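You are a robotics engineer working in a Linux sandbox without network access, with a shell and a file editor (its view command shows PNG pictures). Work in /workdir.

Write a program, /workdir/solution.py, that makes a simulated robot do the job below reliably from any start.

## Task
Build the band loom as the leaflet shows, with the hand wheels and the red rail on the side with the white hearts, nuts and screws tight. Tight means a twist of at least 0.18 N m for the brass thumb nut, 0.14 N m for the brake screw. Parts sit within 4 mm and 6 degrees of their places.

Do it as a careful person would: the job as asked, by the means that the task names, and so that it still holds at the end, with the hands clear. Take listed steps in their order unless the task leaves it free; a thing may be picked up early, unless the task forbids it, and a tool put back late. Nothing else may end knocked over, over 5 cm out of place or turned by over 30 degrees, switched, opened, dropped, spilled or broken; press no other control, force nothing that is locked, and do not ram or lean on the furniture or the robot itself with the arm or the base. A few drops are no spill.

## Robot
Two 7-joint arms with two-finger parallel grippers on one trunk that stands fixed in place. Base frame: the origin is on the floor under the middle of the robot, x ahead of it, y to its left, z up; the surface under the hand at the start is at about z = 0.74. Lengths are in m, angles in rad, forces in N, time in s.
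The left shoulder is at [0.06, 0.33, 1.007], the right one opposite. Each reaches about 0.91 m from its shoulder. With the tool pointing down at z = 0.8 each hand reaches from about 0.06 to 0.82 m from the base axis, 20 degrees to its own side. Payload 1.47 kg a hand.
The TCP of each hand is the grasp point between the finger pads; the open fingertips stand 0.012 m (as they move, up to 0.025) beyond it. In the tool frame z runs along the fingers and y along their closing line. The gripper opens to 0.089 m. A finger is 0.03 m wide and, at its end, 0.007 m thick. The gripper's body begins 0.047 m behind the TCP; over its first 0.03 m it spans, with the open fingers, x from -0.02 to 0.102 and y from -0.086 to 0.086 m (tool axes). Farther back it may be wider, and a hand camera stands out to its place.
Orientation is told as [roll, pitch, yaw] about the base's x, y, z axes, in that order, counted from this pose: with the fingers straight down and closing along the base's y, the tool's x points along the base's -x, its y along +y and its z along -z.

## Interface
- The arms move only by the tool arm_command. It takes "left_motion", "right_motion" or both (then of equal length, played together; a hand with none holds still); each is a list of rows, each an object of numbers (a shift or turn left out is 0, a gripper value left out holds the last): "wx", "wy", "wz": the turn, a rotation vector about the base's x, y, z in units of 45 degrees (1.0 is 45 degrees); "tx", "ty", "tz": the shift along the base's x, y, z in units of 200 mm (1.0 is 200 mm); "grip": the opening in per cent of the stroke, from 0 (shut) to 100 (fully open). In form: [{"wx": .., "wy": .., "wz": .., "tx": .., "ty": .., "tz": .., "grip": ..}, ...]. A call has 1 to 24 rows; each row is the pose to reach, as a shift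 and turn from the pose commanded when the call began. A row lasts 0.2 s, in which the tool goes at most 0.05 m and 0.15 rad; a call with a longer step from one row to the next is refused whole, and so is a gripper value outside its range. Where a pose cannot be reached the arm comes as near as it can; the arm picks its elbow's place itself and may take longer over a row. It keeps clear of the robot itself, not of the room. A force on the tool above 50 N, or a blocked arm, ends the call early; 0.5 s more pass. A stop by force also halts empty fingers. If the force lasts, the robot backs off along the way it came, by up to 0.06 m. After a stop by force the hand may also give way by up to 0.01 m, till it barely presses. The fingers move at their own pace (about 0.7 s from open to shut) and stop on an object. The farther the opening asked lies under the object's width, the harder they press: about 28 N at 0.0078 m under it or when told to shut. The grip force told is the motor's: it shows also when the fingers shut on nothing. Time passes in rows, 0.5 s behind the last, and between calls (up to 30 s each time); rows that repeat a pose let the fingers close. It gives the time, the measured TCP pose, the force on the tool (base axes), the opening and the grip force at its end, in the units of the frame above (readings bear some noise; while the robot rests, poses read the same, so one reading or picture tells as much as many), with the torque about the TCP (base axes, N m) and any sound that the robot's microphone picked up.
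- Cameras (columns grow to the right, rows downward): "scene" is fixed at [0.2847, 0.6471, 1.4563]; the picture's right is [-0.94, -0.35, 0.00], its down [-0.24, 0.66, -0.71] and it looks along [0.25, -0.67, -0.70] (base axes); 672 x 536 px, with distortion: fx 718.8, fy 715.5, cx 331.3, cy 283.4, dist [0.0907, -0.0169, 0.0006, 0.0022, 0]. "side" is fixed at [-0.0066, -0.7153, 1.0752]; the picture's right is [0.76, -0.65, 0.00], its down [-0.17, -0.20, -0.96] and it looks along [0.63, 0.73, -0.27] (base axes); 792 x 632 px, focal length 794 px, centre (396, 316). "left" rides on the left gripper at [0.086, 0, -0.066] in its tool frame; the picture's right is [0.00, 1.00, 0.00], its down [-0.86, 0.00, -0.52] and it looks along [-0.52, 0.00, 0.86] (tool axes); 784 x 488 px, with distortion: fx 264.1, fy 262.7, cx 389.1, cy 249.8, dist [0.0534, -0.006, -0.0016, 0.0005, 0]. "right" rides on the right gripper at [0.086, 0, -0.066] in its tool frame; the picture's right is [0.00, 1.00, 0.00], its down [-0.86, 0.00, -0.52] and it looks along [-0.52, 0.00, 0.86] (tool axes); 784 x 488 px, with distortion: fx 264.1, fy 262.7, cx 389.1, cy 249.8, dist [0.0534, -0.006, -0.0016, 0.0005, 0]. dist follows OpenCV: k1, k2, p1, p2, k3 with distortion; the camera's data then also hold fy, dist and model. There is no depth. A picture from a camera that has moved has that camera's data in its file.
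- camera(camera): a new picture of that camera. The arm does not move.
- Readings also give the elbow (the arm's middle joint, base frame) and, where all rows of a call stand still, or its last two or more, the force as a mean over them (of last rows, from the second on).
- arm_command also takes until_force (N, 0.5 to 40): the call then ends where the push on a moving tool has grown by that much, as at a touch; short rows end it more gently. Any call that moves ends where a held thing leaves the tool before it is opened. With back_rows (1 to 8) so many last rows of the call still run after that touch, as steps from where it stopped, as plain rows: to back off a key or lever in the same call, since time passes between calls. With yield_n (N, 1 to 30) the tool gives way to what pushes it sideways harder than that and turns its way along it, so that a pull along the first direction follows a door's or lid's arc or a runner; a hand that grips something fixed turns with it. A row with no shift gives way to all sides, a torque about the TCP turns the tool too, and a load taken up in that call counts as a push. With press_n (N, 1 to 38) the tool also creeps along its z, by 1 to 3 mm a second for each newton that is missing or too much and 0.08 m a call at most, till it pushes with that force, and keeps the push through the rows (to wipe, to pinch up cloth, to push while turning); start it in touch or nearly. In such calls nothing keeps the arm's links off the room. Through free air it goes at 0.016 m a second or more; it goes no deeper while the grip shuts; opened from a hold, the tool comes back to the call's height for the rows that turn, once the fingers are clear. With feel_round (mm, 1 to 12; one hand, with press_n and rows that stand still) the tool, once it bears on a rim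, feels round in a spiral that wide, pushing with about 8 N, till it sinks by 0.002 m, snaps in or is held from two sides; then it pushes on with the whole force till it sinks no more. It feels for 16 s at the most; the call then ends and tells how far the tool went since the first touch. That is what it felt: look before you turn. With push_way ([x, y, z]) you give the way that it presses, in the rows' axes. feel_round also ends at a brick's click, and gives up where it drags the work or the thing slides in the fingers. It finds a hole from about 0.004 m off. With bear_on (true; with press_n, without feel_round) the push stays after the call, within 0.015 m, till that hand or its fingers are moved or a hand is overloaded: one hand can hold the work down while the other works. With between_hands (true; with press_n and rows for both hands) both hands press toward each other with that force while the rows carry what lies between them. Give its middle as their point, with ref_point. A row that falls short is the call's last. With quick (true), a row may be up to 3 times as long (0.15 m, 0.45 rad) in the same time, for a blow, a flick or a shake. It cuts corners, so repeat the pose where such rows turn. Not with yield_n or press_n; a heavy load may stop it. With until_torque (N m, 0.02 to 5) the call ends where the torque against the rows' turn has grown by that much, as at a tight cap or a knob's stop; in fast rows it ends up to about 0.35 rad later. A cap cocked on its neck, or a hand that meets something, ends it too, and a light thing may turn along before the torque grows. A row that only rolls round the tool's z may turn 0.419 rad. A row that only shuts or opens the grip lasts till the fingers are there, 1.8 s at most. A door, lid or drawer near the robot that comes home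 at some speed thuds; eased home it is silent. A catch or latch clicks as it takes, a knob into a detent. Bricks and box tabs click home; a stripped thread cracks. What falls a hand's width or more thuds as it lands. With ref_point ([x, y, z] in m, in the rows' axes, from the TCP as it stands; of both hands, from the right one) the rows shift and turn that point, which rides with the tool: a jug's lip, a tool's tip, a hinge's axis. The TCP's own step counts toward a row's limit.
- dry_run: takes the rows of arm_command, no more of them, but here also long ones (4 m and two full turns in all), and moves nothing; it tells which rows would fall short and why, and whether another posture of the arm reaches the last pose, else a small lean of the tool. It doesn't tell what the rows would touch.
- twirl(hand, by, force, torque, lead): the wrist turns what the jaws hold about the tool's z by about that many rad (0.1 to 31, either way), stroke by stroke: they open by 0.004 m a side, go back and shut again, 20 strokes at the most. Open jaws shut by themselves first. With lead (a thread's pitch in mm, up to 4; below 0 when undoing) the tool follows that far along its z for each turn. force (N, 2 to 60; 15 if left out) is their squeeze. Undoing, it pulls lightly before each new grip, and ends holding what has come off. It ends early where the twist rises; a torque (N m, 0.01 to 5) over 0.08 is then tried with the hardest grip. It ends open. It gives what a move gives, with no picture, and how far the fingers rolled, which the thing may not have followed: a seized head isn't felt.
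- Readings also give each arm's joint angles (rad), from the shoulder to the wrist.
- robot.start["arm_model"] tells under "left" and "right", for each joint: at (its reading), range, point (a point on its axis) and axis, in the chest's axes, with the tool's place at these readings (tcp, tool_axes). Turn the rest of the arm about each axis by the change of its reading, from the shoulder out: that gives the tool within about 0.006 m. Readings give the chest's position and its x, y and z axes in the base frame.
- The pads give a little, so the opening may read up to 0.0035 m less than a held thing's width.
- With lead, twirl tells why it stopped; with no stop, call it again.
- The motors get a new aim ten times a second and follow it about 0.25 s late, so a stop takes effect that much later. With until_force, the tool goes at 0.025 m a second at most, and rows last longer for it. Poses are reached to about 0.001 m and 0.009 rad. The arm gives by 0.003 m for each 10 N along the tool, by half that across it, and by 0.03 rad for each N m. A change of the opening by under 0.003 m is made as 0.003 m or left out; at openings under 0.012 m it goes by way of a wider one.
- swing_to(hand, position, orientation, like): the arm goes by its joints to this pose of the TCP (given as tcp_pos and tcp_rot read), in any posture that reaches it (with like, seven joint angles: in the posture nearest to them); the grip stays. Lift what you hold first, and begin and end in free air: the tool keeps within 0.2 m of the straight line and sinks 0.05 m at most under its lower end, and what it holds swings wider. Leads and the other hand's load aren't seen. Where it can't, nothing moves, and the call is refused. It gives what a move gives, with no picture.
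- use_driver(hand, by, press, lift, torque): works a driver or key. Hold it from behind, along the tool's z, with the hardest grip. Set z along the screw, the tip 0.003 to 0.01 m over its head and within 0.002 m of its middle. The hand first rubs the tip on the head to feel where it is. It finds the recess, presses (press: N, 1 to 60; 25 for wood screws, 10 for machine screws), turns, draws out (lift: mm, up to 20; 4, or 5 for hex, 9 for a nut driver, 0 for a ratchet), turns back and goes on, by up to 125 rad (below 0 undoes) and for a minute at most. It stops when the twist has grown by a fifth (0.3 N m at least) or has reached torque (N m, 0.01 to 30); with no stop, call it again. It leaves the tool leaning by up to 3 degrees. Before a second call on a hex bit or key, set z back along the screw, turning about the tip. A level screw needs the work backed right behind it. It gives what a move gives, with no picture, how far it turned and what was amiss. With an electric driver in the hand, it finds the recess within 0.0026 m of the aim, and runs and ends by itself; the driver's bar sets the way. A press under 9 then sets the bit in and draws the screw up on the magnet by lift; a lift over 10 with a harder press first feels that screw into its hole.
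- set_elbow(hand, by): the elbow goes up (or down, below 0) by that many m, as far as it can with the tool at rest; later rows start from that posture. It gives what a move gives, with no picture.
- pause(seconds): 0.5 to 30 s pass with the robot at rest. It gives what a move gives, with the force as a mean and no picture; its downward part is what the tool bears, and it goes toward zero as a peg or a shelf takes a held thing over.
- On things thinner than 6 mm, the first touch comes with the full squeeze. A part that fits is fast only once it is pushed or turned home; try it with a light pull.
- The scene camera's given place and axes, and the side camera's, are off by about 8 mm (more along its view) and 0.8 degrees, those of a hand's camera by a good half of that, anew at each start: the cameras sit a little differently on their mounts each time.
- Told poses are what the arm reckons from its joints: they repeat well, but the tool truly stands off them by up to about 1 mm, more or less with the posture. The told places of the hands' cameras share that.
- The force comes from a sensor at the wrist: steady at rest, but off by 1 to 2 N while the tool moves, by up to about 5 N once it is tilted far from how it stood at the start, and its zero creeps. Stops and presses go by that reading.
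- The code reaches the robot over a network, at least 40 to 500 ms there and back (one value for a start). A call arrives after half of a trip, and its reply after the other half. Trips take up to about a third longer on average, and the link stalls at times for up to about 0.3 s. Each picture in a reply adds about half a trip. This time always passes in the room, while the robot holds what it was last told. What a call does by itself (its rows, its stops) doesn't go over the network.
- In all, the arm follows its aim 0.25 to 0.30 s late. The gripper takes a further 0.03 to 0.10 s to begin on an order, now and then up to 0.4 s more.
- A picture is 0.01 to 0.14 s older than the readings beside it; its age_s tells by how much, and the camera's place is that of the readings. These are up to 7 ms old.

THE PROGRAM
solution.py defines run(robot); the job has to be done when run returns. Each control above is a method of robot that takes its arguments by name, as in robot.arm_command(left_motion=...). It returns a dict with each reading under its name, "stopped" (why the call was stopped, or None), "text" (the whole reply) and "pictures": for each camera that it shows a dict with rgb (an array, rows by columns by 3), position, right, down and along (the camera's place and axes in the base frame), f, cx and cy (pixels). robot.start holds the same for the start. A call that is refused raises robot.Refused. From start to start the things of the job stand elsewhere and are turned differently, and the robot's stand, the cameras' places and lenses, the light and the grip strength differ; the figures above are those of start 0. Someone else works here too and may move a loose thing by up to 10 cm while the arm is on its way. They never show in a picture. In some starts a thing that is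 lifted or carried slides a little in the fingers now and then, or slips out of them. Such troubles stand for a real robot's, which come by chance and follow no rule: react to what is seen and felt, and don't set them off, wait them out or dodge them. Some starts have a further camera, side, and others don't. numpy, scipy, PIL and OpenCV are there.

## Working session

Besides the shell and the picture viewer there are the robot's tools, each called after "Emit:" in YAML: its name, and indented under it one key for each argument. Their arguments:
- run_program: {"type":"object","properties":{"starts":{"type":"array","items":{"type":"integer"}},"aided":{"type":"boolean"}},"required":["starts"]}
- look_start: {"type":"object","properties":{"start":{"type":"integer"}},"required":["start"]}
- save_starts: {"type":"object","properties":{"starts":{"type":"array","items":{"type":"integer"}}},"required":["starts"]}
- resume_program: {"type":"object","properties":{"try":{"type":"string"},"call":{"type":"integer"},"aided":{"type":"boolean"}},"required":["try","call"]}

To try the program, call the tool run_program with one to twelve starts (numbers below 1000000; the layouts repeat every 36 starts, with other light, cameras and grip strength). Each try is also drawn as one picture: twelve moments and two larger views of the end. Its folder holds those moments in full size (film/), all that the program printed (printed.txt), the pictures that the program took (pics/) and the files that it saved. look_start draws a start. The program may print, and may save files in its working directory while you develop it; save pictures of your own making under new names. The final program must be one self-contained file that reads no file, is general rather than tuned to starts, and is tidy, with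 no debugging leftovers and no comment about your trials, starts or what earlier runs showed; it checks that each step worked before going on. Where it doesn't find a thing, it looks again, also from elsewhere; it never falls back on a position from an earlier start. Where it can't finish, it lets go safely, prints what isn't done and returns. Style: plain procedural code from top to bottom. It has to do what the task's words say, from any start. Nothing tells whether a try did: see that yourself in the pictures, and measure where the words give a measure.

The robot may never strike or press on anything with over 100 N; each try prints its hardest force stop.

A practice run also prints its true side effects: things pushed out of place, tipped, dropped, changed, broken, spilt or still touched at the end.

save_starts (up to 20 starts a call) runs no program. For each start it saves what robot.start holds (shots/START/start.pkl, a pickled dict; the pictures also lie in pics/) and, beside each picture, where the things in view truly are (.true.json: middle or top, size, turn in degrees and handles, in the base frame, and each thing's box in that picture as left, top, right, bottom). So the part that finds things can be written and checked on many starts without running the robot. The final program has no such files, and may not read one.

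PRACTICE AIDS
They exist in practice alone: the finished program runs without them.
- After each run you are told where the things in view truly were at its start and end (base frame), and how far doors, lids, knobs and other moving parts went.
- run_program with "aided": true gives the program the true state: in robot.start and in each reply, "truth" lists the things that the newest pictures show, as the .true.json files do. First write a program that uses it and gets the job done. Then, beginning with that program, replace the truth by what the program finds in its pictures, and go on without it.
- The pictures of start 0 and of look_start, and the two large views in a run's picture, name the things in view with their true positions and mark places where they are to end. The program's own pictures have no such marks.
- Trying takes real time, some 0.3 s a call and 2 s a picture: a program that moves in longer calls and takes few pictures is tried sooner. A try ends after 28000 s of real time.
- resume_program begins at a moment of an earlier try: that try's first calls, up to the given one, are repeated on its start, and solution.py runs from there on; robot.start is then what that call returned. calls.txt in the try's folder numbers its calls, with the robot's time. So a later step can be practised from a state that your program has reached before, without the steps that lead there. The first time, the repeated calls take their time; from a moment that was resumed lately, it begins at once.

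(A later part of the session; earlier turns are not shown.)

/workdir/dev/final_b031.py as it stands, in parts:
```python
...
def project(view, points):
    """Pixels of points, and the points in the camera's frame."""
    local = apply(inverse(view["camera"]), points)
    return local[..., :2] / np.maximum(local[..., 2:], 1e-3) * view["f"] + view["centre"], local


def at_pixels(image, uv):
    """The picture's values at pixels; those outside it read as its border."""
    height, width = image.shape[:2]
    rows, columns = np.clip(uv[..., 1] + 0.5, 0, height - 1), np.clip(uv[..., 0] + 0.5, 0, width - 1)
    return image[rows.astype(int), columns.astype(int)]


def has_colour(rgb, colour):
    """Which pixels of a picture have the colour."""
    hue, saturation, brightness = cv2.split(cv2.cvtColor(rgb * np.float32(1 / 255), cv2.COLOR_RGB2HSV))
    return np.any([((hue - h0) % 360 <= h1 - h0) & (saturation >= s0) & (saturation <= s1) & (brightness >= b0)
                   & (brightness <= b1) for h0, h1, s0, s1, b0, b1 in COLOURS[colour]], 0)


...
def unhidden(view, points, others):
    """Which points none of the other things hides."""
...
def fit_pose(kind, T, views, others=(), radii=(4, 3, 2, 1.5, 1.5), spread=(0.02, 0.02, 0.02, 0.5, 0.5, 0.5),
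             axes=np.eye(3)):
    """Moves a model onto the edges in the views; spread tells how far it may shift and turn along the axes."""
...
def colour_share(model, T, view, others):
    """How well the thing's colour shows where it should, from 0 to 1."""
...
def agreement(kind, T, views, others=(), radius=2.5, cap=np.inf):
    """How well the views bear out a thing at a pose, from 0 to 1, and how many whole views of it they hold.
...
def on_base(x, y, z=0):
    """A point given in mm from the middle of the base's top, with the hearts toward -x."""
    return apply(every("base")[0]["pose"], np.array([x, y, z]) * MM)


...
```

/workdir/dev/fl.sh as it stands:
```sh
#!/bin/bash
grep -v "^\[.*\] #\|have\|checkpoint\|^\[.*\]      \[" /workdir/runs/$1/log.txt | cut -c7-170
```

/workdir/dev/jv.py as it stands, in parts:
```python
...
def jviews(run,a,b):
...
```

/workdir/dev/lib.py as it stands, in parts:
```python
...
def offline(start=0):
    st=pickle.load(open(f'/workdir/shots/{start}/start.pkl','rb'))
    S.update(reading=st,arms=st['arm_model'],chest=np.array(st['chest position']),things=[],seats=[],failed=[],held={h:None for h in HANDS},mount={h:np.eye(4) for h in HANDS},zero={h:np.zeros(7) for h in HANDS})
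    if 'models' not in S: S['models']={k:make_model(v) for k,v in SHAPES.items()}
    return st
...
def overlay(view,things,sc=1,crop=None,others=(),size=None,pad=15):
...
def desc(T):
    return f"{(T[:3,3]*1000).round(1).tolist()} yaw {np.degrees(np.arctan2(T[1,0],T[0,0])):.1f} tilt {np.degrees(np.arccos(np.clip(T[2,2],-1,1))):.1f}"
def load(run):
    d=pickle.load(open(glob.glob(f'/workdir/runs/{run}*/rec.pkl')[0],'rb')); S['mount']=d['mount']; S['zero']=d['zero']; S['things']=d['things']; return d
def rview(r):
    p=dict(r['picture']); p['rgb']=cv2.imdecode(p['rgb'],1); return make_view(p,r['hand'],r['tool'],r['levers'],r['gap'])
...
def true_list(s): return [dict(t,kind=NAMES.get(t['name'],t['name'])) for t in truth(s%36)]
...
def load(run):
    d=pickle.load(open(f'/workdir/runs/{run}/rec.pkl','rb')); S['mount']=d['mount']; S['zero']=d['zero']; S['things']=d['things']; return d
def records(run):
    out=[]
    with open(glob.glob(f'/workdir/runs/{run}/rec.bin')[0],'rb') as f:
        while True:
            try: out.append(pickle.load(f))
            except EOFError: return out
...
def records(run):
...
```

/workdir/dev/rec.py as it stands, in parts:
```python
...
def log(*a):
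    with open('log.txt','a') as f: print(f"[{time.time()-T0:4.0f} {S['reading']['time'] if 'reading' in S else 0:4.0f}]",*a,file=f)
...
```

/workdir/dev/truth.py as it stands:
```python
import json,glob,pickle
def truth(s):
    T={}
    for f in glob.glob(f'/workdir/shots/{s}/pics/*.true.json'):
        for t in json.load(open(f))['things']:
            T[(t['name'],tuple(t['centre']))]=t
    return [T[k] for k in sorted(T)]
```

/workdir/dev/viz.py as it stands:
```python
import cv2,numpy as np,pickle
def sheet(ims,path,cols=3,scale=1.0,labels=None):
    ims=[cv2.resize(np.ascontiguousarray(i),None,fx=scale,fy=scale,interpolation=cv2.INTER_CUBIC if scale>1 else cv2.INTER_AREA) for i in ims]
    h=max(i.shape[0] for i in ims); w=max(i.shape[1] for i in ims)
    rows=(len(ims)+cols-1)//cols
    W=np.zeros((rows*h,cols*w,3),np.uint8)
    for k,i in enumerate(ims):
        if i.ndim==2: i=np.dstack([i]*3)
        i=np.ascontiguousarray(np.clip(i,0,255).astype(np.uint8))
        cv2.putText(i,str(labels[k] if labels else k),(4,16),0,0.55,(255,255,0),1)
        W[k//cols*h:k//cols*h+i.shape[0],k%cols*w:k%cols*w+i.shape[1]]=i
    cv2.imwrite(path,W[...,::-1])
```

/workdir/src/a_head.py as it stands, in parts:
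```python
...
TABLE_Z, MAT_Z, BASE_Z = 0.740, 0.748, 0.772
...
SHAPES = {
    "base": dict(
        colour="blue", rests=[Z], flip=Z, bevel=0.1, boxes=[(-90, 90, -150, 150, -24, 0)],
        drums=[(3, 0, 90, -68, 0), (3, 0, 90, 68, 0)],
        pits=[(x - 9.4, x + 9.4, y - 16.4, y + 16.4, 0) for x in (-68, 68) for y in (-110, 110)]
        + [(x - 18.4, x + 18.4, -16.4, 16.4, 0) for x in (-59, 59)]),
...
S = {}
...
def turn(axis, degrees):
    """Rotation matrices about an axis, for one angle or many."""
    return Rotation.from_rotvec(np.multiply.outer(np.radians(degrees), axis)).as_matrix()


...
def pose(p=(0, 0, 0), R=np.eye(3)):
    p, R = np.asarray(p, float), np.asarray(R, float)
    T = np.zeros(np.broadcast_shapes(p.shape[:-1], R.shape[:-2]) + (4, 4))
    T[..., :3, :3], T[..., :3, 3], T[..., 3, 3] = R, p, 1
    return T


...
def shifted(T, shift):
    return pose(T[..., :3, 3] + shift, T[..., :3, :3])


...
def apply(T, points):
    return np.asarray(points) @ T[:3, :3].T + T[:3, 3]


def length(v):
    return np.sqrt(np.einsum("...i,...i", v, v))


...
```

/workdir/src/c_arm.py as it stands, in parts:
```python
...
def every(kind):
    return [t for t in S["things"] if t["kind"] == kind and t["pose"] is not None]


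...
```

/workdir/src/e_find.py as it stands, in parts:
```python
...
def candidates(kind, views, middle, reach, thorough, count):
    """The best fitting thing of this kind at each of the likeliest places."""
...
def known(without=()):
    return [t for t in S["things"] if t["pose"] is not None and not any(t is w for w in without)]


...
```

View /workdir/runs/033_start4006/film.png

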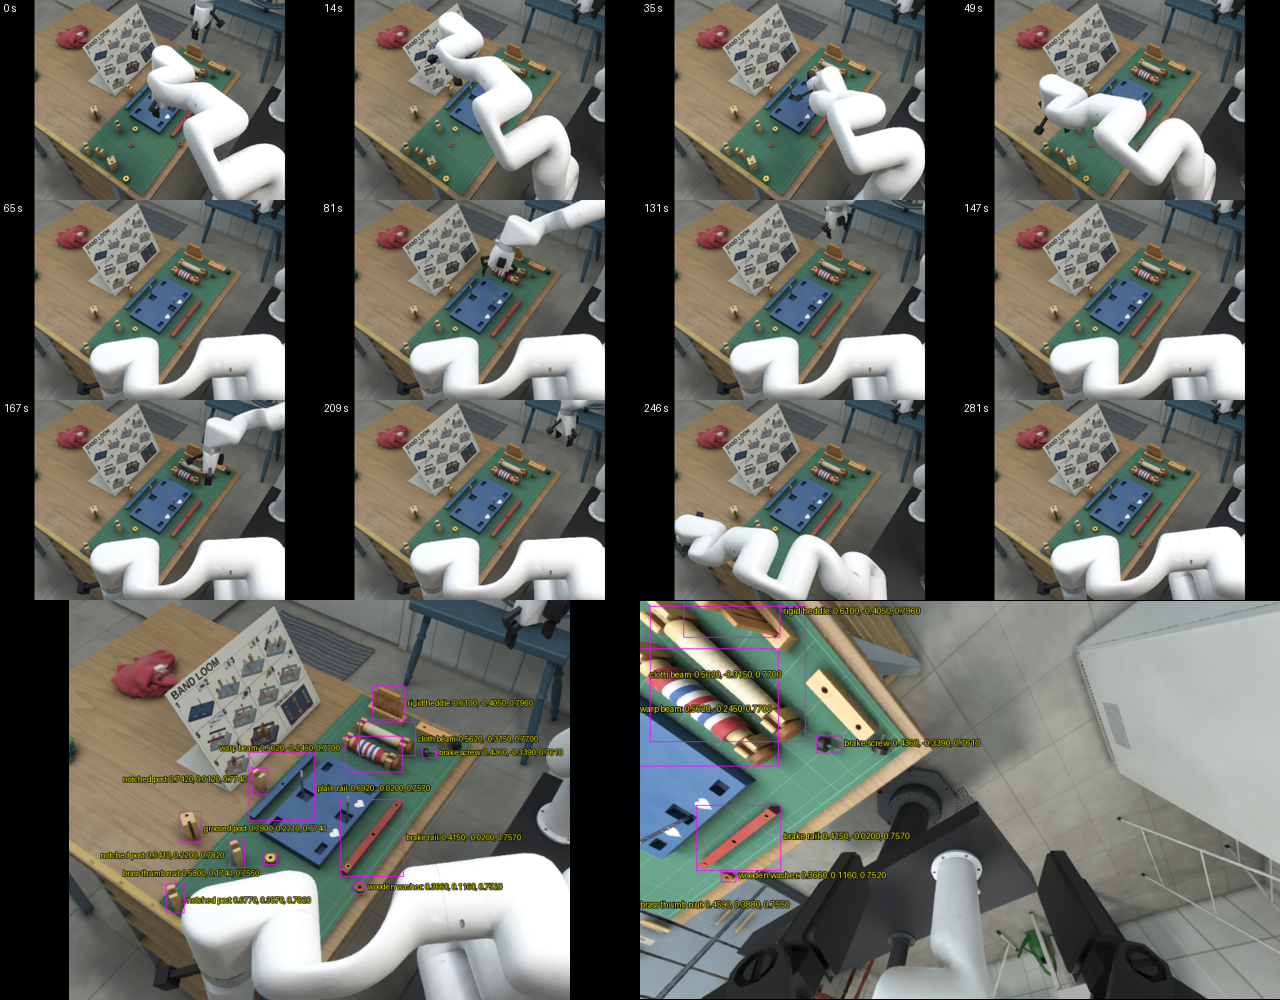

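```bash
cd /workdir; cat > dev/z2.py <<'EOF'
from lib import *
import lib
run=sys.argv[1]
offline(0)
R=records(run)
last=R[-1]
S['mount']=last['mount']; S['zero']=last['zero']
views=[rview(r) for r in R]
S['things']=[dict(t) for t in last['things']]
wb=every('warp beam')[0]
T=shifted(wb['pose'],[0,-0.07,0])
tiles=[]
for i,v in enumerate(views):
    uv,l=project(v,T[:3,3])
    if l[2]>0.03 and 20<uv[0]<760 and 20<uv[1]<470:
        F=fit_pose('cloth beam',T,[v],known())
        a=agreement('cloth beam',T,[v],known()); c=colour_share(S['models']['cloth beam'],T,v,known())
        pts=apply(T,S['models']['cloth beam']['body']); px=at_pixels(v['rgb'],project(v,pts)[0])
        hsv=cv2.cvtColor(px[None]*np.float32(1/255),cv2.COLOR_RGB2HSV)[0]
        print(i,v['hand'],round(l[2],2),np.round(a,2),round(c,2),np.percentile(hsv[:,0],[10,50,90]).round(),np.percentile(hsv[:,1],[10,50,90]).round(2),np.percentile(hsv[:,2],[10,50,90]).round(2))
        t=dict(kind='cloth beam',pose=T); im=overlay(v,[],crop=t,size=300); tiles.append(cv2.copyMakeBorder(im,0,300-im.shape[0],0,300-im.shape[1],0))
tiles=tiles[:20]; tiles+=[np.zeros_like(tiles[0])]*(-len(tiles)%5)
cv2.imwrite('/workdir/pics/a.png',np.vstack([np.hstack(tiles[i:i+5]) for i in range(0,len(tiles),5)])[...,::-1])
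S['things']=[t for t in S['things'] if t['kind'] in('base','leaflet','mat')]
for kind in ('cloth beam','warp beam'):
  for c in candidates(kind,views[:21],on_base(60,0),(0.31,0.47),False,5): print(kind,desc(c['pose']),round(c['merit'],2))
EOF
cd dev; time python3 z2.py 033_start4006
```

```text
0 left 0.54 [0.53 1.  ] 1 [39. 49. 62.] [0.12 0.2  0.4 ] [0.39 0.86 0.95]
2 left 0.34 [0.71 0.38] 1 [ 0. 48. 60.] [0.   0.08 0.26] [0.   0.68 1.  ]
5 left 0.45 [0.61 0.84] 1 [37. 50. 63.] [0.13 0.2  0.41] [0.33 0.8  0.98]
7 left 0.44 [0. 0.] 1 [ 0. 50. 90.] [0.   0.13 0.43] [0.   0.14 0.75]
8 left 0.66 [0.57 0.51] 1 [  9.  45. 214.] [0.05 0.25 0.51] [0.69 0.87 0.99]
9 left 0.59 [0.46 0.39] 1 [ 23.  47. 219.] [0.13 0.2  0.52] [0.61 0.81 0.91]
12 left 0.51 [0.59 0.83] 1 [35. 49. 55.] [0.13 0.2  0.51] [0.38 0.78 0.91]
13 right 0.29 [0.26 0.71] 0.35 [ 50.  98. 142.] [0.07 0.1  0.28] [0.36 0.8  0.89]
14 right 0.37 [0.28 0.36] 0.42 [ 55. 129. 197.] [0.07 0.14 0.23] [0.15 0.36 0.81]
16 right 0.3 [0.25 0.67] 0.46 [  0.  62. 134.] [0.   0.08 0.22] [0.   0.44 0.87]
17 right 0.22 [0.29 1.  ] 0.44 [ 51. 100. 152.] [0.07 0.1  0.25] [0.64 0.92 0.97]
18 right 0.32 [0.27 1.  ] 0.37 [ 52.  85. 158.] [0.07 0.12 0.3 ] [0.41 0.83 0.94]
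19 right 0.24 [0.25 1.  ] 0.37 [ 49.  89. 128.] [0.06 0.1  0.23] [0.6  0.88 0.94]
20 right 0.29 [0.26 1.  ] 0.37 [ 49. 101. 128.] [0.06 0.09 0.28] [0.66 0.88 0.92]
21 right 0.28 [0.32 1.  ] 0.44 [ 49.  83. 128.] [0.07 0.11 0.23] [0.53 0.82 0.91]
22 right 0.27 [0.29 1.  ] 0.42 [ 51.  87. 146.] [0.07 0.11 0.25] [0.43 0.79 0.88]
23 right 0.16 [0.15 0.78] 0.19 [  0. 100. 140.] [0.   0.08 0.16] [0.   0.87 0.93]
28 right 0.16 [0.35 0.68] 0.56 [  0.   0. 124.] [0.   0.   0.26] [0.   0.   0.81]
29 right 0.29 [0.25 0.91] 0.37 [ 49.  90. 116.] [0.07 0.11 0.29] [0.3  0.71 0.81]
31 right 0.17 [0.23 0.73] 0.31 [ 54.  91. 141.] [0.06 0.09 0.21] [0.65 0.88 0.92]
35 right 0.24 [0.65 0.52] 1 [ 44. 180. 200.] [0.11 0.19 0.31] [0.13 0.16 0.72]
36 right 0.35 [0.28 0.36] 0.39 [ 68. 150. 203.] [0.07 0.16 0.22] [0.16 0.38 0.92]
37 right 0.27 [0.59 0.39] 1 [ 50. 180. 200.] [0.09 0.14 0.33] [0.09 0.16 0.76]
cloth beam [570.0, -315.1, 769.9] yaw -0.3 tilt 90.0 0.25
cloth beam [569.8, -245.0, 769.7] yaw -0.1 tilt 90.0 0.18
cloth beam [811.3, -273.5, 758.2] yaw 90.5 tilt 90.0 0.16
cloth beam [550.3, -411.6, 762.6] yaw -12.6 tilt 90.0 0.26
cloth beam [817.9, -84.4, 760.8] yaw -86.9 tilt 90.0 0.23
warp beam [569.9, -245.2, 769.9] yaw 0.0 tilt 90.0 0.72
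warp beam [610.9, -436.5, 768.6] yaw 110.8 tilt 90.0 0.26
warp beam [635.1, -448.4, 769.5] yaw -2.1 tilt 90.0 0.3
warp beam [603.7, -449.4, 768.6] yaw 169.0 tilt 90.0 0.29
warp beam [582.5, -477.7, 758.3] yaw 173.6 tilt 90.0 0.26
real	0m21.301s
user	0m20.230s
sys	0m1.469s
```

View /workdir/pics/a.png

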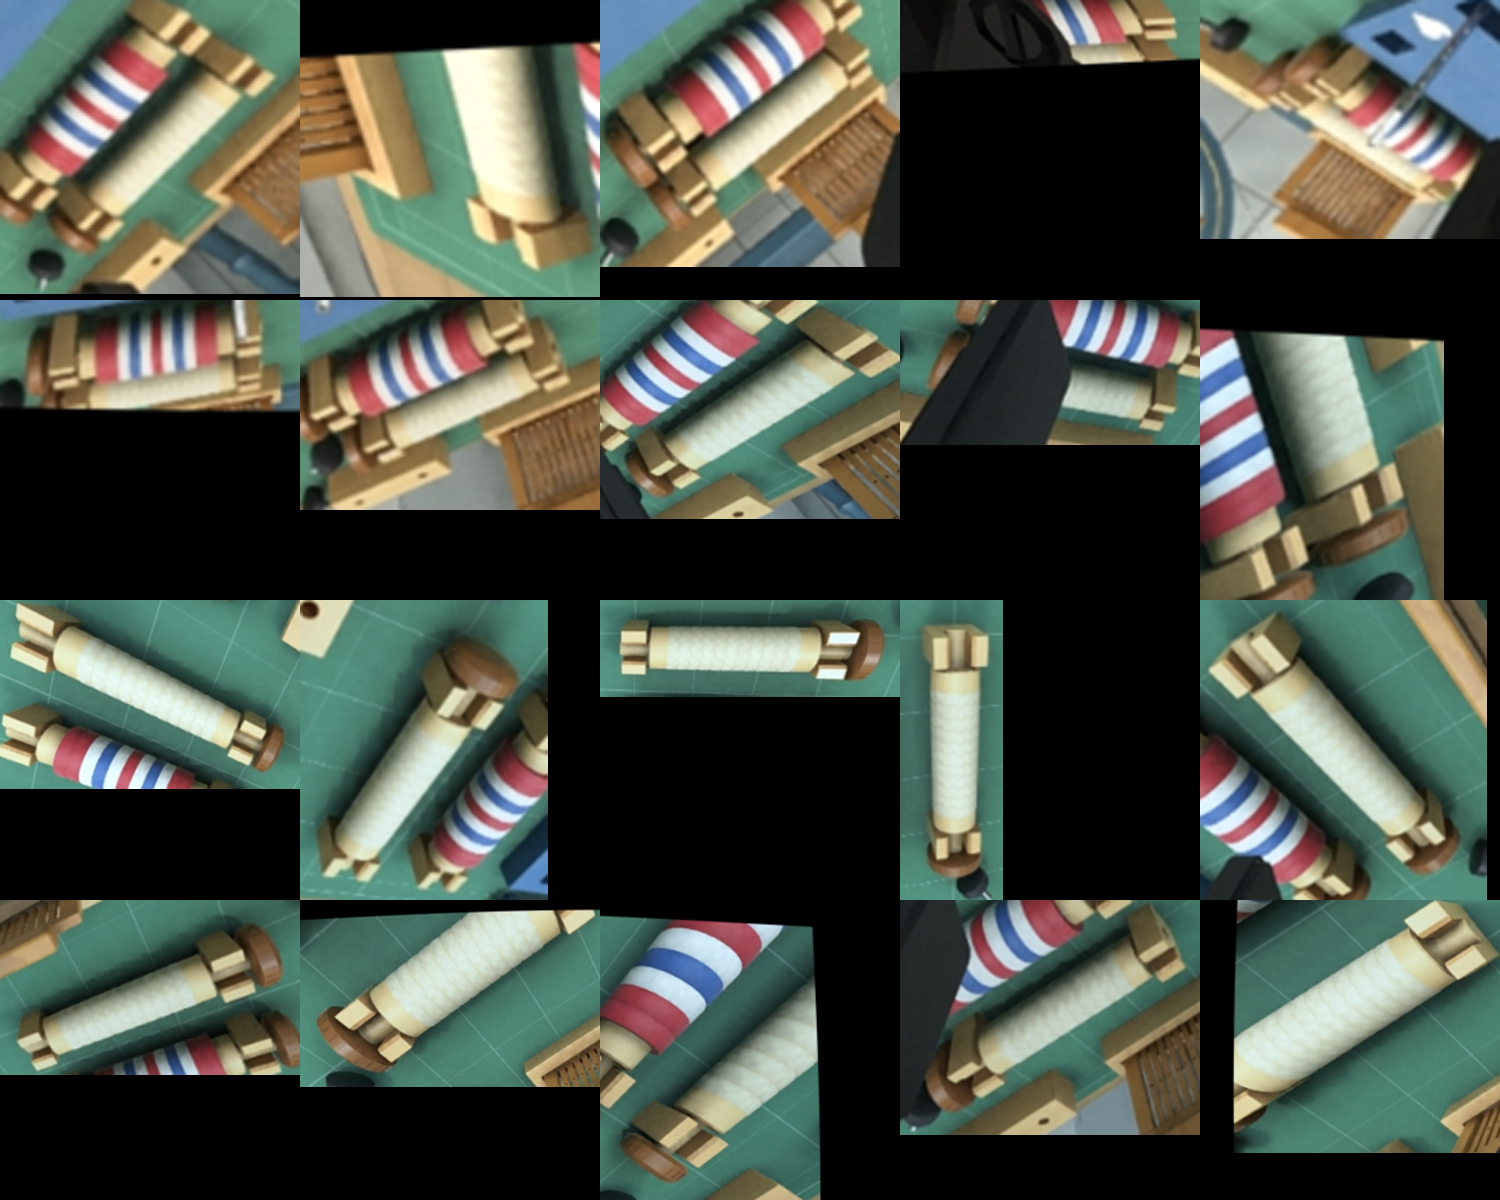

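```bash
cd /workdir; cat dev/col.py; cat dev/jv.py; ls runs | wc -l; du -sh runs; df -h . | tail -1; ls shots | wc -l
```

```text
from lib import *
offline()
import collections
for run in SURV:
    d=load(run); s=int(run.split('start')[1]); T=true_list(s); acc=collections.defaultdict(list)
    for r in d['rec'][3:]:
        v=rview(r); hsv=cv2.cvtColor(np.clip(v['rgb'],0,255)/255,cv2.COLOR_RGB2HSV)
        pts=[(t['kind'],np.array(t['centre'])+np.random.normal(0,1,(20,3))*(.003 if t['kind'] not in('nut','washer') else 0)+(0 if t['kind'] not in('nut','washer') else np.c_[.008*np.cos(np.arange(20)),.008*np.sin(np.arange(20)),np.full(20,.004)])) for t in T if t['kind'] in('nut','washer','notched post','grooved post','heddle','cloth beam')]
        pts+=[('table',np.array([on_base(x,y,-30) for x in (180,200) for y in range(-400,-200,20)]+[on_base(x,y,-30) for x in (200,250,300) for y in range(300,400,20)]))]
        pts+=[('heart',np.array([on_base(-69,y) for y in(-55,55)]))]
        for k,P in pts:
            uv,l=project(v,P); ok=at_pixels(v['free'],uv)&(length(l)<.42)
            acc[k.split()[-1],v['hand'][0]]+=list(at_pixels(hsv,uv[ok]))
    for h in 'lr':
        print(s,h,' | '.join(f"{k} h{np.percentile(a[:,0],[15,50,85]).round().astype(int)} s{np.percentile(a[:,1]*100,[15,50,85]).round().astype(int)}".replace('[ ','[') for k in(('table','post','washer','nut') if h=='l' else('table','heddle','beam')) for a in[np.array(acc[k,h])] if len(a)))
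"""views out of a try's own pictures (final build), calibrated on the base"""
import sys,json; sys.path.insert(0,'/workdir/dev')
from lib import *
import lib
lib.log=lambda *a:None
def jviews(run,a,b):
    out=[]
    for j in sorted(glob.glob(f'/workdir/runs/{run}/pics/*.json'),key=lambda f:int(f.split('/')[-1].split('_')[0])):
        k,h=j.split('/')[-1][:-5].split('_'); k=int(k)
        if not a<=k<=b or h not in HANDS or k==0: continue
        c=json.load(open(j)); c['rgb']=cv2.imread(j[:-5]+'.png')[:,:,::-1].copy()
        cam=pose(c['position'],Rotation.from_matrix(np.array([c['right'],c['down'],c['along']]).T).as_matrix())
        tool=cam@inverse(pose(CAMERA_AT,Rotation.from_matrix(CAMERA_AXES).as_matrix()))
        v=make_view(c,h,tool,np.zeros((6,7)),FULL_GAP); v['k']=k; out.append(v)
    return out
def jsetup(run,last=60):
    offline(); views=jviews(run,1,last); base,leaflet=add('base','leaflet')
    find([base],views[:3][::-1],(0.55,0),(0.35,0.4),0.15); find([leaflet],views[:3],(0.8,0),0.3,0.15)
    base['pose']=levelled(base['pose'],BASE_Z)
    if base['pose'][0,0]<0: base['pose']=base['pose']@pose(R=turn(Z,180))
    calibrate(views,np.geomspace(20,1.5,40)); find_mat(views)
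    return views
146
8.1G	runs
/dev/vda        252G   10G   72G  13% /
40
```

```bash
cd /workdir; cat dev/truth.py; cat > dev/z3.py <<'EOF'
"""colour casts over the recorded surveys"""
from jv import *
import collections
offline()
def true_things(s):
    out=[]
    for t in true_list(s):
        k=t['kind']; c=np.array(t['centre']); y=t.get('yaw',0)
        if k not in S['models'] or k=='screw': continue
        if 'beam' in k: T=pose(c+[0.008,0,0],turn(Y,90))
        else: T=pose(c,turn(Z,y+(0 if k!='heddle' else 0)))
        out.append(dict(kind=k,pose=T))
    return out
res={}
for run in sys.argv[2:]:
    s=int(run.split('start')[1]); S['things']=true_things(s)
    rails=[t['pose'][:3,3] for t in S['things'] if 'rail' in t['kind']]
    views=jviews(run,1,75)[:24]; acc=collections.defaultdict(list)
    for v in views:
        for t in S['things']:
            m=S['models'][t['kind']]; P=apply(t['pose'],m['body']); uv,l=project(v,P)
            if length(l).mean()>0.42: continue
            ok=at_pixels(v['free'],uv)&(l[:,2]>0.03)&unhidden(v,P,known([t]))
            acc[t['kind'],v['hand']]+=list(at_pixels(v['rgb'],uv[ok]))
        if len(rails)==2:
            mid=np.mean(rails,0)
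            for name,P in (('base',np.array([[mid[0]+x,mid[1]+y,BASE_Z] for x in(-0.02,0,0.02) for y in np.arange(-0.12,0.121,0.02)])),):
                uv,l=project(v,P); ok=at_pixels(v['free'],uv)&(l[:,2]>0.03)&(length(l)<0.45); acc[name,v['hand']]+=list(at_pixels(v['rgb'],uv[ok]))
    res[run]={k:np.array(a) for k,a in acc.items()}
pickle.dump(res,open(sys.argv[1],'wb'))
EOF
cd dev; R=$(ls ../runs | grep -E '^0(2[0-9]|3[0-3])_start' | awk -F_start '!s[$2]++'); echo $R | wc -w; A=$(echo "$R" | awk 'NR%2'); B=$(echo "$R" | awk 'NR%2==0'); time (python3 z3.py /tmp/ca.pkl $A & python3 z3.py /tmp/cb.pkl $B; wait)
```

```text
import json,glob,pickle
def truth(s):
    T={}
    for f in glob.glob(f'/workdir/shots/{s}/pics/*.true.json'):
        for t in json.load(open(f))['things']:
            T[(t['name'],tuple(t['centre']))]=t
    return [T[k] for k in sorted(T)]
85
real	0m52.665s
user	1m25.456s
sys	0m5.894s
```

```bash
cd /workdir; cat > dev/z4.py <<'EOF'
from lib import *
res={**pickle.load(open('/tmp/ca.pkl','rb')),**pickle.load(open('/tmp/cb.pkl','rb'))}
import collections
rows=collections.defaultdict(list)
for run,acc in res.items():
    for (k,h),a in acc.items():
        if len(a)<40: continue
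        a=a.astype(np.uint8); hsv=cv2.cvtColor(a[None]*np.float32(1/255),cv2.COLOR_RGB2HSV)[0]
        rows[k].append((has_colour(a[None],SHAPES[k]['colour']).mean(),run[9:]+h[0],np.median((hsv[:,0]+60)%360-60),np.median(hsv[:,1]),np.median(hsv[:,2])))
for k,r in rows.items():
    r.sort(); q=np.array([x[2:] for x in r])
    print(k,len(r),'median share %.2f'%np.median([x[0] for x in r]),'hue',np.percentile(q[:,0],[0,5,50,95,100]).round(),'sat',np.percentile(q[:,1],[0,5,50,95,100]).round(2),'val',np.percentile(q[:,2],[0,50,100]).round(2))
    print('    ',' | '.join('%.2f %s h%d s%.2f v%.2f'%x for x in r[:6]))
b=[(np.log(np.median(a[:,0]/a[:,1].clip(1))),np.log(np.median(a[:,2]/a[:,1].clip(1))),run[9:]+h[0]) for run,acc in res.items() for (k,h),a in acc.items() if k=='base' and len(a)>40]
q=np.array([x[:2] for x in b]); print(q.mean(0),q.std(0),np.corrcoef(q.T)[0,1]); print(sorted(b)[:5]); print(sorted(b)[-5:])
EOF
cd dev; python3 z4.py
```

```text
base 126 median share 0.99 hue [208. 210. 213. 215. 223.] sat [0.27 0.3  0.39 0.45 0.51] val [0.5  0.68 0.85]
     0.53 1019r h211 s0.30 v0.62 | 0.59 1019l h210 s0.30 v0.55 | 0.62 3029r h212 s0.45 v0.68 | 0.62 2021r h214 s0.44 v0.78 | 0.64 221r h213 s0.44 v0.70 | 0.70 1009r h212 s0.41 v0.71
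cloth beam 98 median share 0.96 hue [13. 36. 44. 59. 93.] sat [0.08 0.13 0.23 0.32 0.34] val [0.46 0.86 1.  ]
     0.28 4006r h93 s0.10 v0.85 | 0.35 3022l h12 s0.12 v0.75 | 0.55 2036l h59 s0.08 v1.00 | 0.64 244l h45 s0.28 v0.46 | 0.71 2016l h44 s0.26 v0.53 | 0.76 2021r h59 s0.14 v0.85
warp beam 123 median share 0.95 hue [13. 22. 34. 40. 57.] sat [0.31 0.35 0.42 0.47 0.5 ] val [0.51 0.73 0.98]
     0.74 2040l h38 s0.41 v0.51 | 0.74 4027l h41 s0.36 v0.71 | 0.74 2049l h37 s0.34 v0.70 | 0.76 1029l h43 s0.42 v0.72 | 0.78 2046r h35 s0.33 v0.75 | 0.81 4024l h42 s0.31 v0.86
red rail 126 median share 0.88 hue [-3.  2.  6.  8. 10.] sat [0.43 0.47 0.54 0.6  0.63] val [0.37 0.75 0.93]
     0.63 251l h6 s0.44 v0.81 | 0.65 244l h7 s0.52 v0.61 | 0.66 4018r h8 s0.51 v0.77 | 0.66 2049l h5 s0.47 v0.63 | 0.72 2031r h6 s0.52 v0.80 | 0.73 1019r h7 s0.57 v0.76
nut 110 median share 0.90 hue [ 37.  39.  45.  60. 147.] sat [0.32 0.4  0.6  0.69 0.71] val [0.36 0.6  0.94]
     0.35 2036r h147 s0.36 v0.55 | 0.43 3008r h117 s0.32 v0.60 | 0.55 2018r h81 s0.54 v0.46 | 0.58 2031r h56 s0.43 v0.55 | 0.60 2046r h38 s0.39 v0.55 | 0.63 2049l h51 s0.47 v0.51
grooved post 81 median share 0.98 hue [29. 34. 39. 45. 48.] sat [0.32 0.35 0.42 0.5  0.52] val [0.45 0.63 0.92]
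     0.86 2021r h47 s0.35 v0.65 | 0.87 4027l h44 s0.38 v0.53 | 0.89 2018l h37 s0.44 v0.45 | 0.91 2028l h41 s0.38 v0.62 | 0.92 2021l h41 s0.34 v0.61 | 0.93 2019l h38 s0.43 v0.80
notched post 120 median share 0.98 hue [29. 33. 39. 45. 49.] sat [0.31 0.36 0.43 0.51 0.56] val [0.42 0.57 0.79]
     0.68 1033r h43 s0.44 v0.42 | 0.74 2021r h46 s0.36 v0.60 | 0.75 4027l h47 s0.38 v0.51 | 0.80 4006r h48 s0.31 v0.47 | 0.83 2028l h39 s0.41 v0.48 | 0.84 2049l h41 s0.38 v0.52
washer 98 median share 0.70 hue [ 20.  24.  27.  44. 133.] sat [0.34 0.37 0.47 0.6  0.62] val [0.39 0.53 0.75]
     0.21 2049l h46 s0.36 v0.53 | 0.32 1033r h133 s0.34 v0.51 | 0.38 2031r h51 s0.36 v0.60 | 0.38 2049r h35 s0.40 v0.64 | 0.39 2046r h51 s0.37 v0.48 | 0.41 4027l h43 s0.43 v0.52
blue rail 121 median share 0.93 hue [178. 208. 212. 214. 221.] sat [0.28 0.33 0.41 0.47 0.51] val [0.34 0.63 0.83]
     0.49 1033r h178 s0.33 v0.34 | 0.54 2046r h212 s0.36 v0.66 | 0.71 3008r h211 s0.34 v0.58 | 0.72 2049l h211 s0.43 v0.57 | 0.72 4012r h213 s0.41 v0.70 | 0.73 4027l h209 s0.42 v0.63
heddle 63 median share 0.99 hue [27. 28. 30. 32. 36.] sat [0.47 0.51 0.58 0.64 0.64] val [0.44 0.6  0.85]
     0.73 4012r h29 s0.53 v0.59 | 0.91 4015r h29 s0.56 v0.55 | 0.91 4006r h36 s0.47 v0.47 | 0.91 3008r h29 s0.58 v0.63 | 0.91 2046r h30 s0.53 v0.64 | 0.92 1033r h30 s0.59 v0.56
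[-0.2586  0.2371] [0.0407 0.0382] -0.6918720857307652
[(np.float64(-0.394992653912339), np.float64(0.31977038700328136), '4006r'), (np.float64(-0.3629054936893685), np.float64(0.3177595276890589), '3029l'), (np.float64(-0.33854405348349687), np.float64(0.3053571123835058), '2018r'), (np.float64(-0.3298824269421573), np.float64(0.2590141775822091), '2032r'), (np.float64(-0.3293037471426004), np.float64(0.276503220477053), '3029r')]
[(np.float64(-0.1865859555804122), np.float64(0.15906469462968728), '1012l'), (np.float64(-0.18580825781738725), np.float64(0.2247955303097489), '1016r'), (np.float64(-0.18067002875548163), np.float64(0.18641154204547966), '223l'), (np.float64(-0.15822400521489416), np.float64(0.1526768402089578), '1026l'), (np.float64(-0.15800424914324832), np.float64(0.1920068625284184), '4000l')]
```

```bash
cd /workdir; grep -n "force\b.*limit\|50 N\|exceed\|stopped" runs/033_start4012/log.txt | cut -c1-220 | head; bash dev/fl.sh 033_start4012 | grep -n "DROP\|FELL\|FAILED\|TROUBLE\|found again" | cut -c1-200
```

```text
97:[ 785  200] #67 arm_c l n=8 {'until_force': 4} p=[662.7, -180.2, 814.9] r=[0, 30, 180] F=[0.5, -0.6, 1.0] gap=32.0 q357=[-0.3, -0.2, 0.9] stopped in row 8 (left hand): touch
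98:[ 790  202] #68 arm_c l n=4 {'until_force': 4} p=[662.0, -180.2, 814.8] r=[0, 30, 180] F=[0.5, -0.8, 1.5] gap=32.0 q357=[-0.3, -0.2, 1.0] stopped in row 4 (left hand): touch
122:[ 833  228] #83 arm_c l n=20 {'until_force': 4} p=[540.5, -180.3, 831.3] r=[0, 0, 180] F=[-0.3, 0.3, 0.5] gap=32.0 q357=[-0.1, 0.1, 0.8] stopped in row 4 (left hand): touch
123:[ 837  229] #84 arm_c l n=20 {'until_force': 4} p=[540.5, -180.2, 831.3] r=[0, 0, 180] F=[0.1, 0.3, 0.5] gap=32.0 q357=[-0.1, 0.1, 0.8] stopped in row 4 (left hand): touch
126:[ 847  232] #86 arm_c l n=20 {'until_force': 4} p=[539.8, -180.7, 831.5] r=[0, 0, 180] F=[2.6, 0.2, 0.1] gap=32.0 q357=[-0.1, 0.1, 0.8] stopped in row 7 (left hand): touch
129:[ 856  235] #88 arm_c l n=20 {'until_force': 4} p=[540.1, -180.1, 831.4] r=[0, 0, 180] F=[-0.6, 0.5, 0.4] gap=32.0 q357=[-0.1, 0.1, 0.8] stopped in row 5 (left hand): touch
132:[ 865  238] #90 arm_c l n=20 {'until_force': 4} p=[540.7, -180.4, 831.3] r=[0, 0, 180] F=[-3.0, 0.8, 0.1] gap=32.0 q357=[-0.1, 0.1, 0.8] stopped in row 6 (left hand): touch
135:[ 873  241] #92 arm_c l n=20 {'until_force': 4} p=[541.4, -179.4, 831.4] r=[1, 0, 180] F=[-2.8, -1.1, 0.8] gap=32.0 q357=[-0.1, 0.1, 0.8] stopped in row 5 (left hand): touch
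138:[ 883  245] #94 arm_c l n=20 {'until_force': 4} p=[540.8, -180.0, 831.2] r=[0, 0, 180] F=[-1.0, -2.1, -0.1] gap=32.0 q357=[-0.1, 0.1, 0.8] stopped in row 7 (left hand): touch
141:[ 891  248] #96 arm_c l n=20 {'until_force': 4} p=[540.5, -180.2, 831.4] r=[-1, 0, 180] F=[-0.3, 0.8, 0.3] gap=32.0 q357=[-0.1, 0.1, 0.8] stopped in row 5 (left hand): touch
11: 218] DROP notched post 15 16
12: 224] FELL [([0.842, 0.194, 0.774], 0, 47.0), ([0.542, -0.18, 0.79], 0, 90.0), ([0.731, 0.12, 0.782], 0, 168.0), ([0.678, -0.18, 0.79], 0, 90.0), ([0.568, 0.291, 0.
80: 434] DROP grooved post 6 15
81: 438] FELL [([0.541, 0.041, 0.79], 0, 90.0), ([0.54, -0.179, 0.79], 0, 89.0), ([0.677, 0.04, 0.79], 0, -90.0), ([0.676, -0.18, 0.79], 0, 90.0), ([0.587, 0.118, 0.77
82: 438] TROUBLE the grooved post slipped out of the fingers
88: 488] found again grooved post [586.0, 118.0, 777.6] yaw -41.5 tilt 68.5 0.77 False loose
131: 761] DROP red rail 1 6
132: 763] FELL [([0.469, -0.079, 0.757], 0, -90.0), ([0.748, -0.224, 0.757], 0, -97.0)] base [608.3, -69.9, 772.0] yaw -0.4 tilt 0.0
133: 763] TROUBLE the red rail slipped out of the fingers
134: 785] found again red rail [468.5, -79.1, 757.4] yaw 90.4 tilt 0.0 0.76 False loose
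151: 878] TROUBLE the washer was not gripped as planned
152: 900] found again washer [524.5, 228.9, 751.9] yaw -0.4 tilt 0.0 0.78 True loose
169:1001] TROUBLE the nut was not gripped as planned
170:1022] found again nut [468.8, 146.5, 754.8] yaw -0.5 tilt 0.0 0.64 False loose
196:1161] DROP screw 16 20
197:1167] FELL [([0.54, -0.18, 0.838], 0, -87.0)] base [609.0, -69.9, 772.0] yaw -0.6 tilt 0.0
198:1167] TROUBLE the screw slipped out of the fingers
200:1217] found again screw [554.3, -163.7, 784.9] yaw 84.3 tilt 90.0 0.47 False loose
201:1217] TROUBLE no way to grip the screw was found
203:1240] found again screw [553.6, -163.7, 784.9] yaw 51.3 tilt 90.0 0.61 True loose
204:1240] TROUBLE there is no room to grip the screw or to push it
206:1276] found again screw [553.4, -163.7, 785.0] yaw -99.3 tilt 90.0 0.51 True loose
207:1276] TROUBLE there is no room to grip the screw or to push it
209:1301] found again screw [553.8, -163.3, 785.5] yaw -6.3 tilt 90.0 0.56 True loose
210:1301] TROUBLE there is no room to grip the screw or to push it
212:1335] found again screw [553.1, -163.2, 785.4] yaw 173.1 tilt 90.0 0.53 True loose
213:1335] TROUBLE there is no room to grip the screw or to push it
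215:1360] found again screw [553.7, -163.3, 785.1] yaw 84.9 tilt 90.0 0.58 True loose
216:1360] TROUBLE there is no room to grip the screw or to push it
218:1395] found again screw [552.9, -163.4, 785.0] yaw -96.1 tilt 90.0 0.54 True loose
219:1395] TROUBLE there is no room to grip the screw or to push it
221:1420] found again screw [553.5, -163.5, 785.0] yaw 84.6 tilt 90.0 0.61 True loose
222:1420] TROUBLE there is no room to grip the screw or to push it
224:1458] found again screw [553.1, -163.3, 784.2] yaw 172.7 tilt 90.0 0.51 True loose
225:1458] TROUBLE there is no room to grip the screw or to push it
227:1483] found again screw [553.5, -162.9, 787.7] yaw 175.3 tilt 90.0 0.54 True loose
228:1483] TROUBLE there is no room to grip the screw or to push it
230:1516] found again screw [553.5, -163.2, 785.1] yaw 83.1 tilt 90.0 0.45 True loose
231:1516] TROUBLE there is no room to grip the screw or to push it
233:1543] found again screw [553.7, -163.4, 785.0] yaw 174.8 tilt 90.0 0.57 True loose
234:1543] TROUBLE there is no room to grip the screw or to push it
236:1570] found again screw [553.3, -163.4, 785.0] yaw 88.1 tilt 90.0 0.55 True loose
237:1570] TROUBLE there is no room to grip the screw or to push it
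239:1598] found again screw [553.6, -163.5, 785.0] yaw 74.6 tilt 90.0 0.52 True loose
240:1598] TROUBLE there is no room to grip the screw or to push it
241:1598] FAILED screw there is no room to grip the screw or to push it
244:1621] DROP heddle 3 16
245:1625] FELL [([0.653, -0.379, 0.775], 90, -180.0)] base [608.3, -70.0, 772.0] yaw -0.4 tilt 0.0
246:1625] TROUBLE the heddle slipped out of the fingers
247:1638] found again heddle [652.8, -378.4, 775.5] yaw 179.3 tilt 90.2 0.64 False loose
248:1638] TROUBLE no way to grip the heddle was found
249:1651] found again heddle [652.8, -378.4, 775.2] yaw 178.8 tilt 90.6 0.53 True loose
250:1670] TROUBLE no way to grip the heddle was found
251:1685] found again heddle [650.3, -377.6, 774.2] yaw -179.4 tilt 90.2 0.67 True loose
252:1702] TROUBLE no way to grip the heddle was found
253:1712] found again heddle [649.8, -376.6, 772.8] yaw -179.8 tilt 90.6 0.65 True loose
254:1730] TROUBLE no way to grip the heddle was found
255:1740] found again heddle [648.1, -375.8, 772.5] yaw 178.5 tilt 90.7 0.58 True loose
256:1754] TROUBLE no way to grip the heddle was found
257:1764] found again heddle [647.3, -376.0, 772.2] yaw 179.9 tilt 90.1 0.62 True loose
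258:1778] TROUBLE no way to grip the heddle was found
259:1792] found again heddle [647.3, -375.9, 772.4] yaw -180.0 tilt 90.0 0.7 True loose
260:1806] TROUBLE no way to grip the heddle was found
261:1816] found again heddle [647.4, -375.6, 772.1] yaw 179.5 tilt 90.3 0.61 True loose
262:1827] TROUBLE no way to grip the heddle was found
263:1841] found again heddle [647.2, -375.6, 772.1] yaw -179.9 tilt 90.0 0.68 True loose
264:1854] TROUBLE no way to grip the heddle was found
265:1864] found again heddle [647.2, -375.6, 772.0] yaw 179.5 tilt 90.3 0.61 True loose
266:1878] TROUBLE no way to grip the heddle was found
267:1888] found again heddle [646.9, -375.7, 771.8] yaw 179.5 tilt 90.2 0.59 True loose
268:1902] TROUBLE no way to grip the heddle was found
269:1916] found again heddle [646.9, -375.8, 772.0] yaw 179.4 tilt 90.1 0.7 True loose
270:1929] TROUBLE no way to grip the heddle was found
271:1938] found again heddle [646.1, -374.6, 771.6] yaw 178.0 tilt 90.7 0.64 True loose
272:1962] TROUBLE no way to grip the heddle was found
273:1972] found again heddle [647.5, -374.2, 772.1] yaw 178.8 tilt 90.4 0.63 True loose
274:1984] TROUBLE no way to grip the heddle was found
275:1984] FAILED heddle no way to grip the heddle was found
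```

```bash
cd /workdir; bash dev/fl.sh 033_start4027 | cut -c1-200 | tail -60
```

```text
 219] left 0.4 aim, at [ 0.   0.  -0.4  0.1] push [0.3 0.2]
 222] loom [0.9  0.87] [ 0.1 -0.3 -0.2]
 222] placed 0.84 [-0.1  0.3 -0.   0.2  0.  -0.3]
 222] PLAN notched post left 1.5 final
 232] pick notched post 0.83 [-0.4  0.  -0.   0.   0.2 -0.2] [590.2, 219.5, 782.1] yaw 83.1 tilt 0.0
 244] in hand 0.69 [ 0.4 -0.1  0.   0.7] 0.50 [ 0.5 -0.  -0.2 10.9] 
 244] loom [0.9  0.87] [-0.1  0.4  0.2]
 256] left 0.2 aim, at [ 0.   0.  -0.2  0.3] push [-0.7  0.7]
 259] loom [0.91 0.88] [ 0.2 -0.4  0.6]
 259] placed 0.8 [ 0.2  0.3 -0.   0.3  0.  -5. ]
 259] PLAN notched post left 1.5 final
 264] pick notched post 0.81 [-0.1  0.2 -0.   0.3  0.1  4.8] [674.5, 172.7, 782.2] yaw 47.5 tilt 0.0
 276] in hand 0.68 [ 0.3 -0.1 -0.   0.5] 0.51 [ 0.8 -0.   0.  17.7] 
 276] loom [0.93 0.9 ] [ 0.2 -0.1 -0.5]
 284] left 14.8 aim, at [ 0.   0.  -0.1 -0.2] push [-0.4  0.1]
 287] left 15.1 aim, at [0.4 0.2 0.7 0.6] push [-0.2 -0.2]
 295] left 0.1 aim, at [-0.6  0.4 -0.3 -0.1] push [-0.1 -0. ]
 298] loom [0.94 0.91] [-0.2  0.1  0.2]
 298] placed 0.84 [-0.  -0.2 -0.  -0.2  0.1  1.5]
 298] PLAN notched post left 1.7 final
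 302] pick notched post 0.82 [-0.4 -0.1 -0.   0.2  0.2  0.1] [766.8, 221.9, 774.4] yaw 157.8 tilt 0.0
 315] in hand 0.73 [-0.  -0.6 -0.  -0.3] 0.48 [-0.3 -0.6 -2.7 80.1] 
 315] loom [0.92 0.89] [ 0.   0.4 -1. ]
 323] left 15.2 aim, at [ 0.   0.   0.  -0.2] push [1.9 0.4]
 330] left -0.0 aim, at [0.8 0.2 0.6 0.1] push [0.1 0.2]
 333] loom [0.9  0.87] [ 0.1 -0.  -0.4]
 333] placed 0.82 [-0.3  0.1  0.   0.  -0.1 -0.8]
 333] PLAN grooved post left 1.8 final
 338] pick grooved post 0.95 [-0.2 -0.2 -0.   0.1  0.2  6. ] [528.4, 217.8, 782.1] yaw -86.2 tilt 0.0
 351] in hand 0.79 [-0.1 -0.4 -0.1 -1. ] 0.69 [ 0.8 -0.5 -2.1 -8.1] 
 351] loom [0.82 0.79] [-0.2  0.1  1. ]
 380] left 0.2 aim, at [0.  0.  0.3 0.3] push [-0.1 -0.3]
 384] loom [0.87 0.84] [-0.1 -0.4  0.2]
 384] placed 0.9 [ 0.1 -0.2 -0.  -0.   0.2 -3.3]
 384] PLAN grooved post left 1.6 final
 388] pick grooved post 0.88 [-0.  -0.2 -0.   0.6  0.2  5.4] [720.7, 315.4, 782.1] yaw 64.9 tilt 0.0
 397] DROP grooved post 17 18
 403] FELL [([0.628, -0.18, 0.79], 0, -90.0), ([0.492, -0.18, 0.79], 0, -90.0), ([0.492, 0.04, 0.79], 0, 90.0), ([0.628, 0.039, 0.79], 0, -90.0), ([0.619, -0.07, 0.
 403] TROUBLE the grooved post slipped out of the fingers
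 426] loom [0.72 0.69] [ 0.3 -0.1 -0.2]
 426]    round notched post 0.81 1.63 [ 0.   0.1 -0.  -0.3  0.1  1.8]
 426]    round notched post 0.79 2.4 [ 0.2  0.4 -0.   0.1 -0.1 -0.5]
 426]    round notched post 0.84 0.92 [-0.1 -0.1  0.   0.2 -0.  -7.1]
 426]    round notched post 0.85 0.78 [-0.1  0.2 -0.   0.2 -0.  -0.3]
 426]    round grooved post 0.86 2.4 [ 0.2 -0.1 -0.   0.1 -0.2 -4. ]
 672] found again grooved post [592.7, -456.1, 778.0] yaw -90.2 tilt 67.9 0.33 False loose
 672] PLAN grooved post right 5.3 stop
 679] pick grooved post 0.15 [-0.6 -2.6  0.2  4.6 -1.1 -3.3] [592.1, -458.7, 778.2] yaw -90.4 tilt 68.0
 679] TROUBLE the grooved post does not show where it was
 891] found again grooved post [589.3, -457.7, 770.6] yaw -90.1 tilt 89.6 0.4 False loose
 891] PLAN grooved post right 6.3 stop
 899] pick grooved post 0.33 [ 0.3 -2.2  0.6 11.3  9.  -2.1] [589.7, -459.9, 771.2] yaw -90.3 tilt 89.0
 899] TROUBLE the grooved post does not show where it was
1157] TROUBLE the grooved post was not found
1386] found again grooved post [567.0, -94.8, 805.7] yaw -105.5 tilt 0.0 0.4 False loose
1386] PLAN grooved post left 1.7 final
1405] pick grooved post 0.38 [ -0.3   0.6  -0.   -0.3  -0.2 -14.1] [566.7, -94.1, 805.7] yaw -106.3 tilt 0.0
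1405] TROUBLE the grooved post does not show where it was
1405] FAILED grooved post too long
1413] END
```

```bash
cd /workdir; cat > dev/z5.py <<'EOF'
"""z5 RUN name: truth of a thing over the pictures, when it changes"""
from lib import *
R=records(sys.argv[1]); last={}
for i,r in enumerate(R):
    for t in r['truth'] or []:
        if not any(w in t['name'] for w in sys.argv[2:]): continue
        key=(t['name'],tuple(np.round(np.array(t['centre'])/0.004).astype(int)))
        if key not in last: print(i,'call',r['call'],t['name'],t['centre'],t.get('yaw'),t.get('tilt'))
        last[key]=1
EOF
cd dev; python3 z5.py 033_start4027 post | tail -20; cd ..; grep -n "" runs/033_start4027/log.txt | grep -v "picture\|have\|round" | awk -F'F=' '{split($2,a,/[][,]/); f=sqrt(a[2]^2+a[3]^2+a[4]^2); if (f>4) print}' | cut -c1-250 | head -20; echo; grep -v "picture\|have\|round" runs/033_start4012/log.txt | awk -F'F=' '{split($2,a,/[][,]/); f=sqrt(a[2]^2+a[3]^2+a[4]^2); if (f>8) print}' | cut -c1-250 | head -20; grep -v "touch$" runs/033_start4012/log.txt | grep stopped | cut -c1-300
```

```text
0 call 6 grooved post [0.528, 0.218, 0.782] -86.0 0
0 call 6 grooved post [0.72, 0.316, 0.782] 65.0 0
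25 call 63 notched post [0.628, -0.18, 0.817] -90.0 1
26 call 70 notched post [0.628, -0.18, 0.79] -90.0 0
28 call 79 notched post [0.492, -0.18, 0.817] -91.0 1
29 call 86 notched post [0.492, -0.18, 0.79] -90.0 0
31 call 94 notched post [0.628, 0.04, 0.818] -90.0 1
32 call 105 notched post [0.628, 0.039, 0.79] -90.0 0
34 call 113 notched post [0.492, 0.041, 0.818] 90.0 0
35 call 122 notched post [0.492, 0.04, 0.79] 90.0 0
37 call 130 grooved post [0.619, -0.07, 0.908] -90.0 1
38 call 140 grooved post [0.619, -0.07, 0.79] -90.0 0
40 call 152 grooved post [0.512, -0.062, 0.879] 106.0 27
70 call 220 notched post [0.547, -0.203, 0.79] -105.0 0
70 call 220 notched post [0.416, -0.168, 0.79] -105.0 0
70 call 220 notched post [0.473, 0.045, 0.79] 75.0 0
70 call 220 notched post [0.604, 0.009, 0.79] -105.0 0
70 call 220 grooved post [0.567, -0.095, 0.79] -105.0 0
70 call 220 grooved post [0.471, -0.271, 0.037] -59.0 96
71 call 222 grooved post [0.496, -0.268, 0.018] -121.0 90

[3029 1727] #777 arm_c r n=5 {'until_force': 4} p=[637.8, -359.1, 801.5] r=[25, 0, -133] F=[-5.7, 1.6, 8.8] gap=0.3 q357=[-0.3, -0.5, -0.3] stopped in row 1 (right hand): the force on the tool passed its limit at 50 N (the readings are from after the
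[3029 1727] #777 arm_c r n=5 {'until_force': 4} p=[637.8, -359.1, 801.5] r=[25, 0, -133] F=[-5.7, 1.6, 8.8] gap=0.3 q357=[-0.3, -0.5, -0.3] stopped in row 1 (right hand): the force on the tool passed its limit at 50 N (the readings are from after the stop); the commanded pose is now the measured one
```

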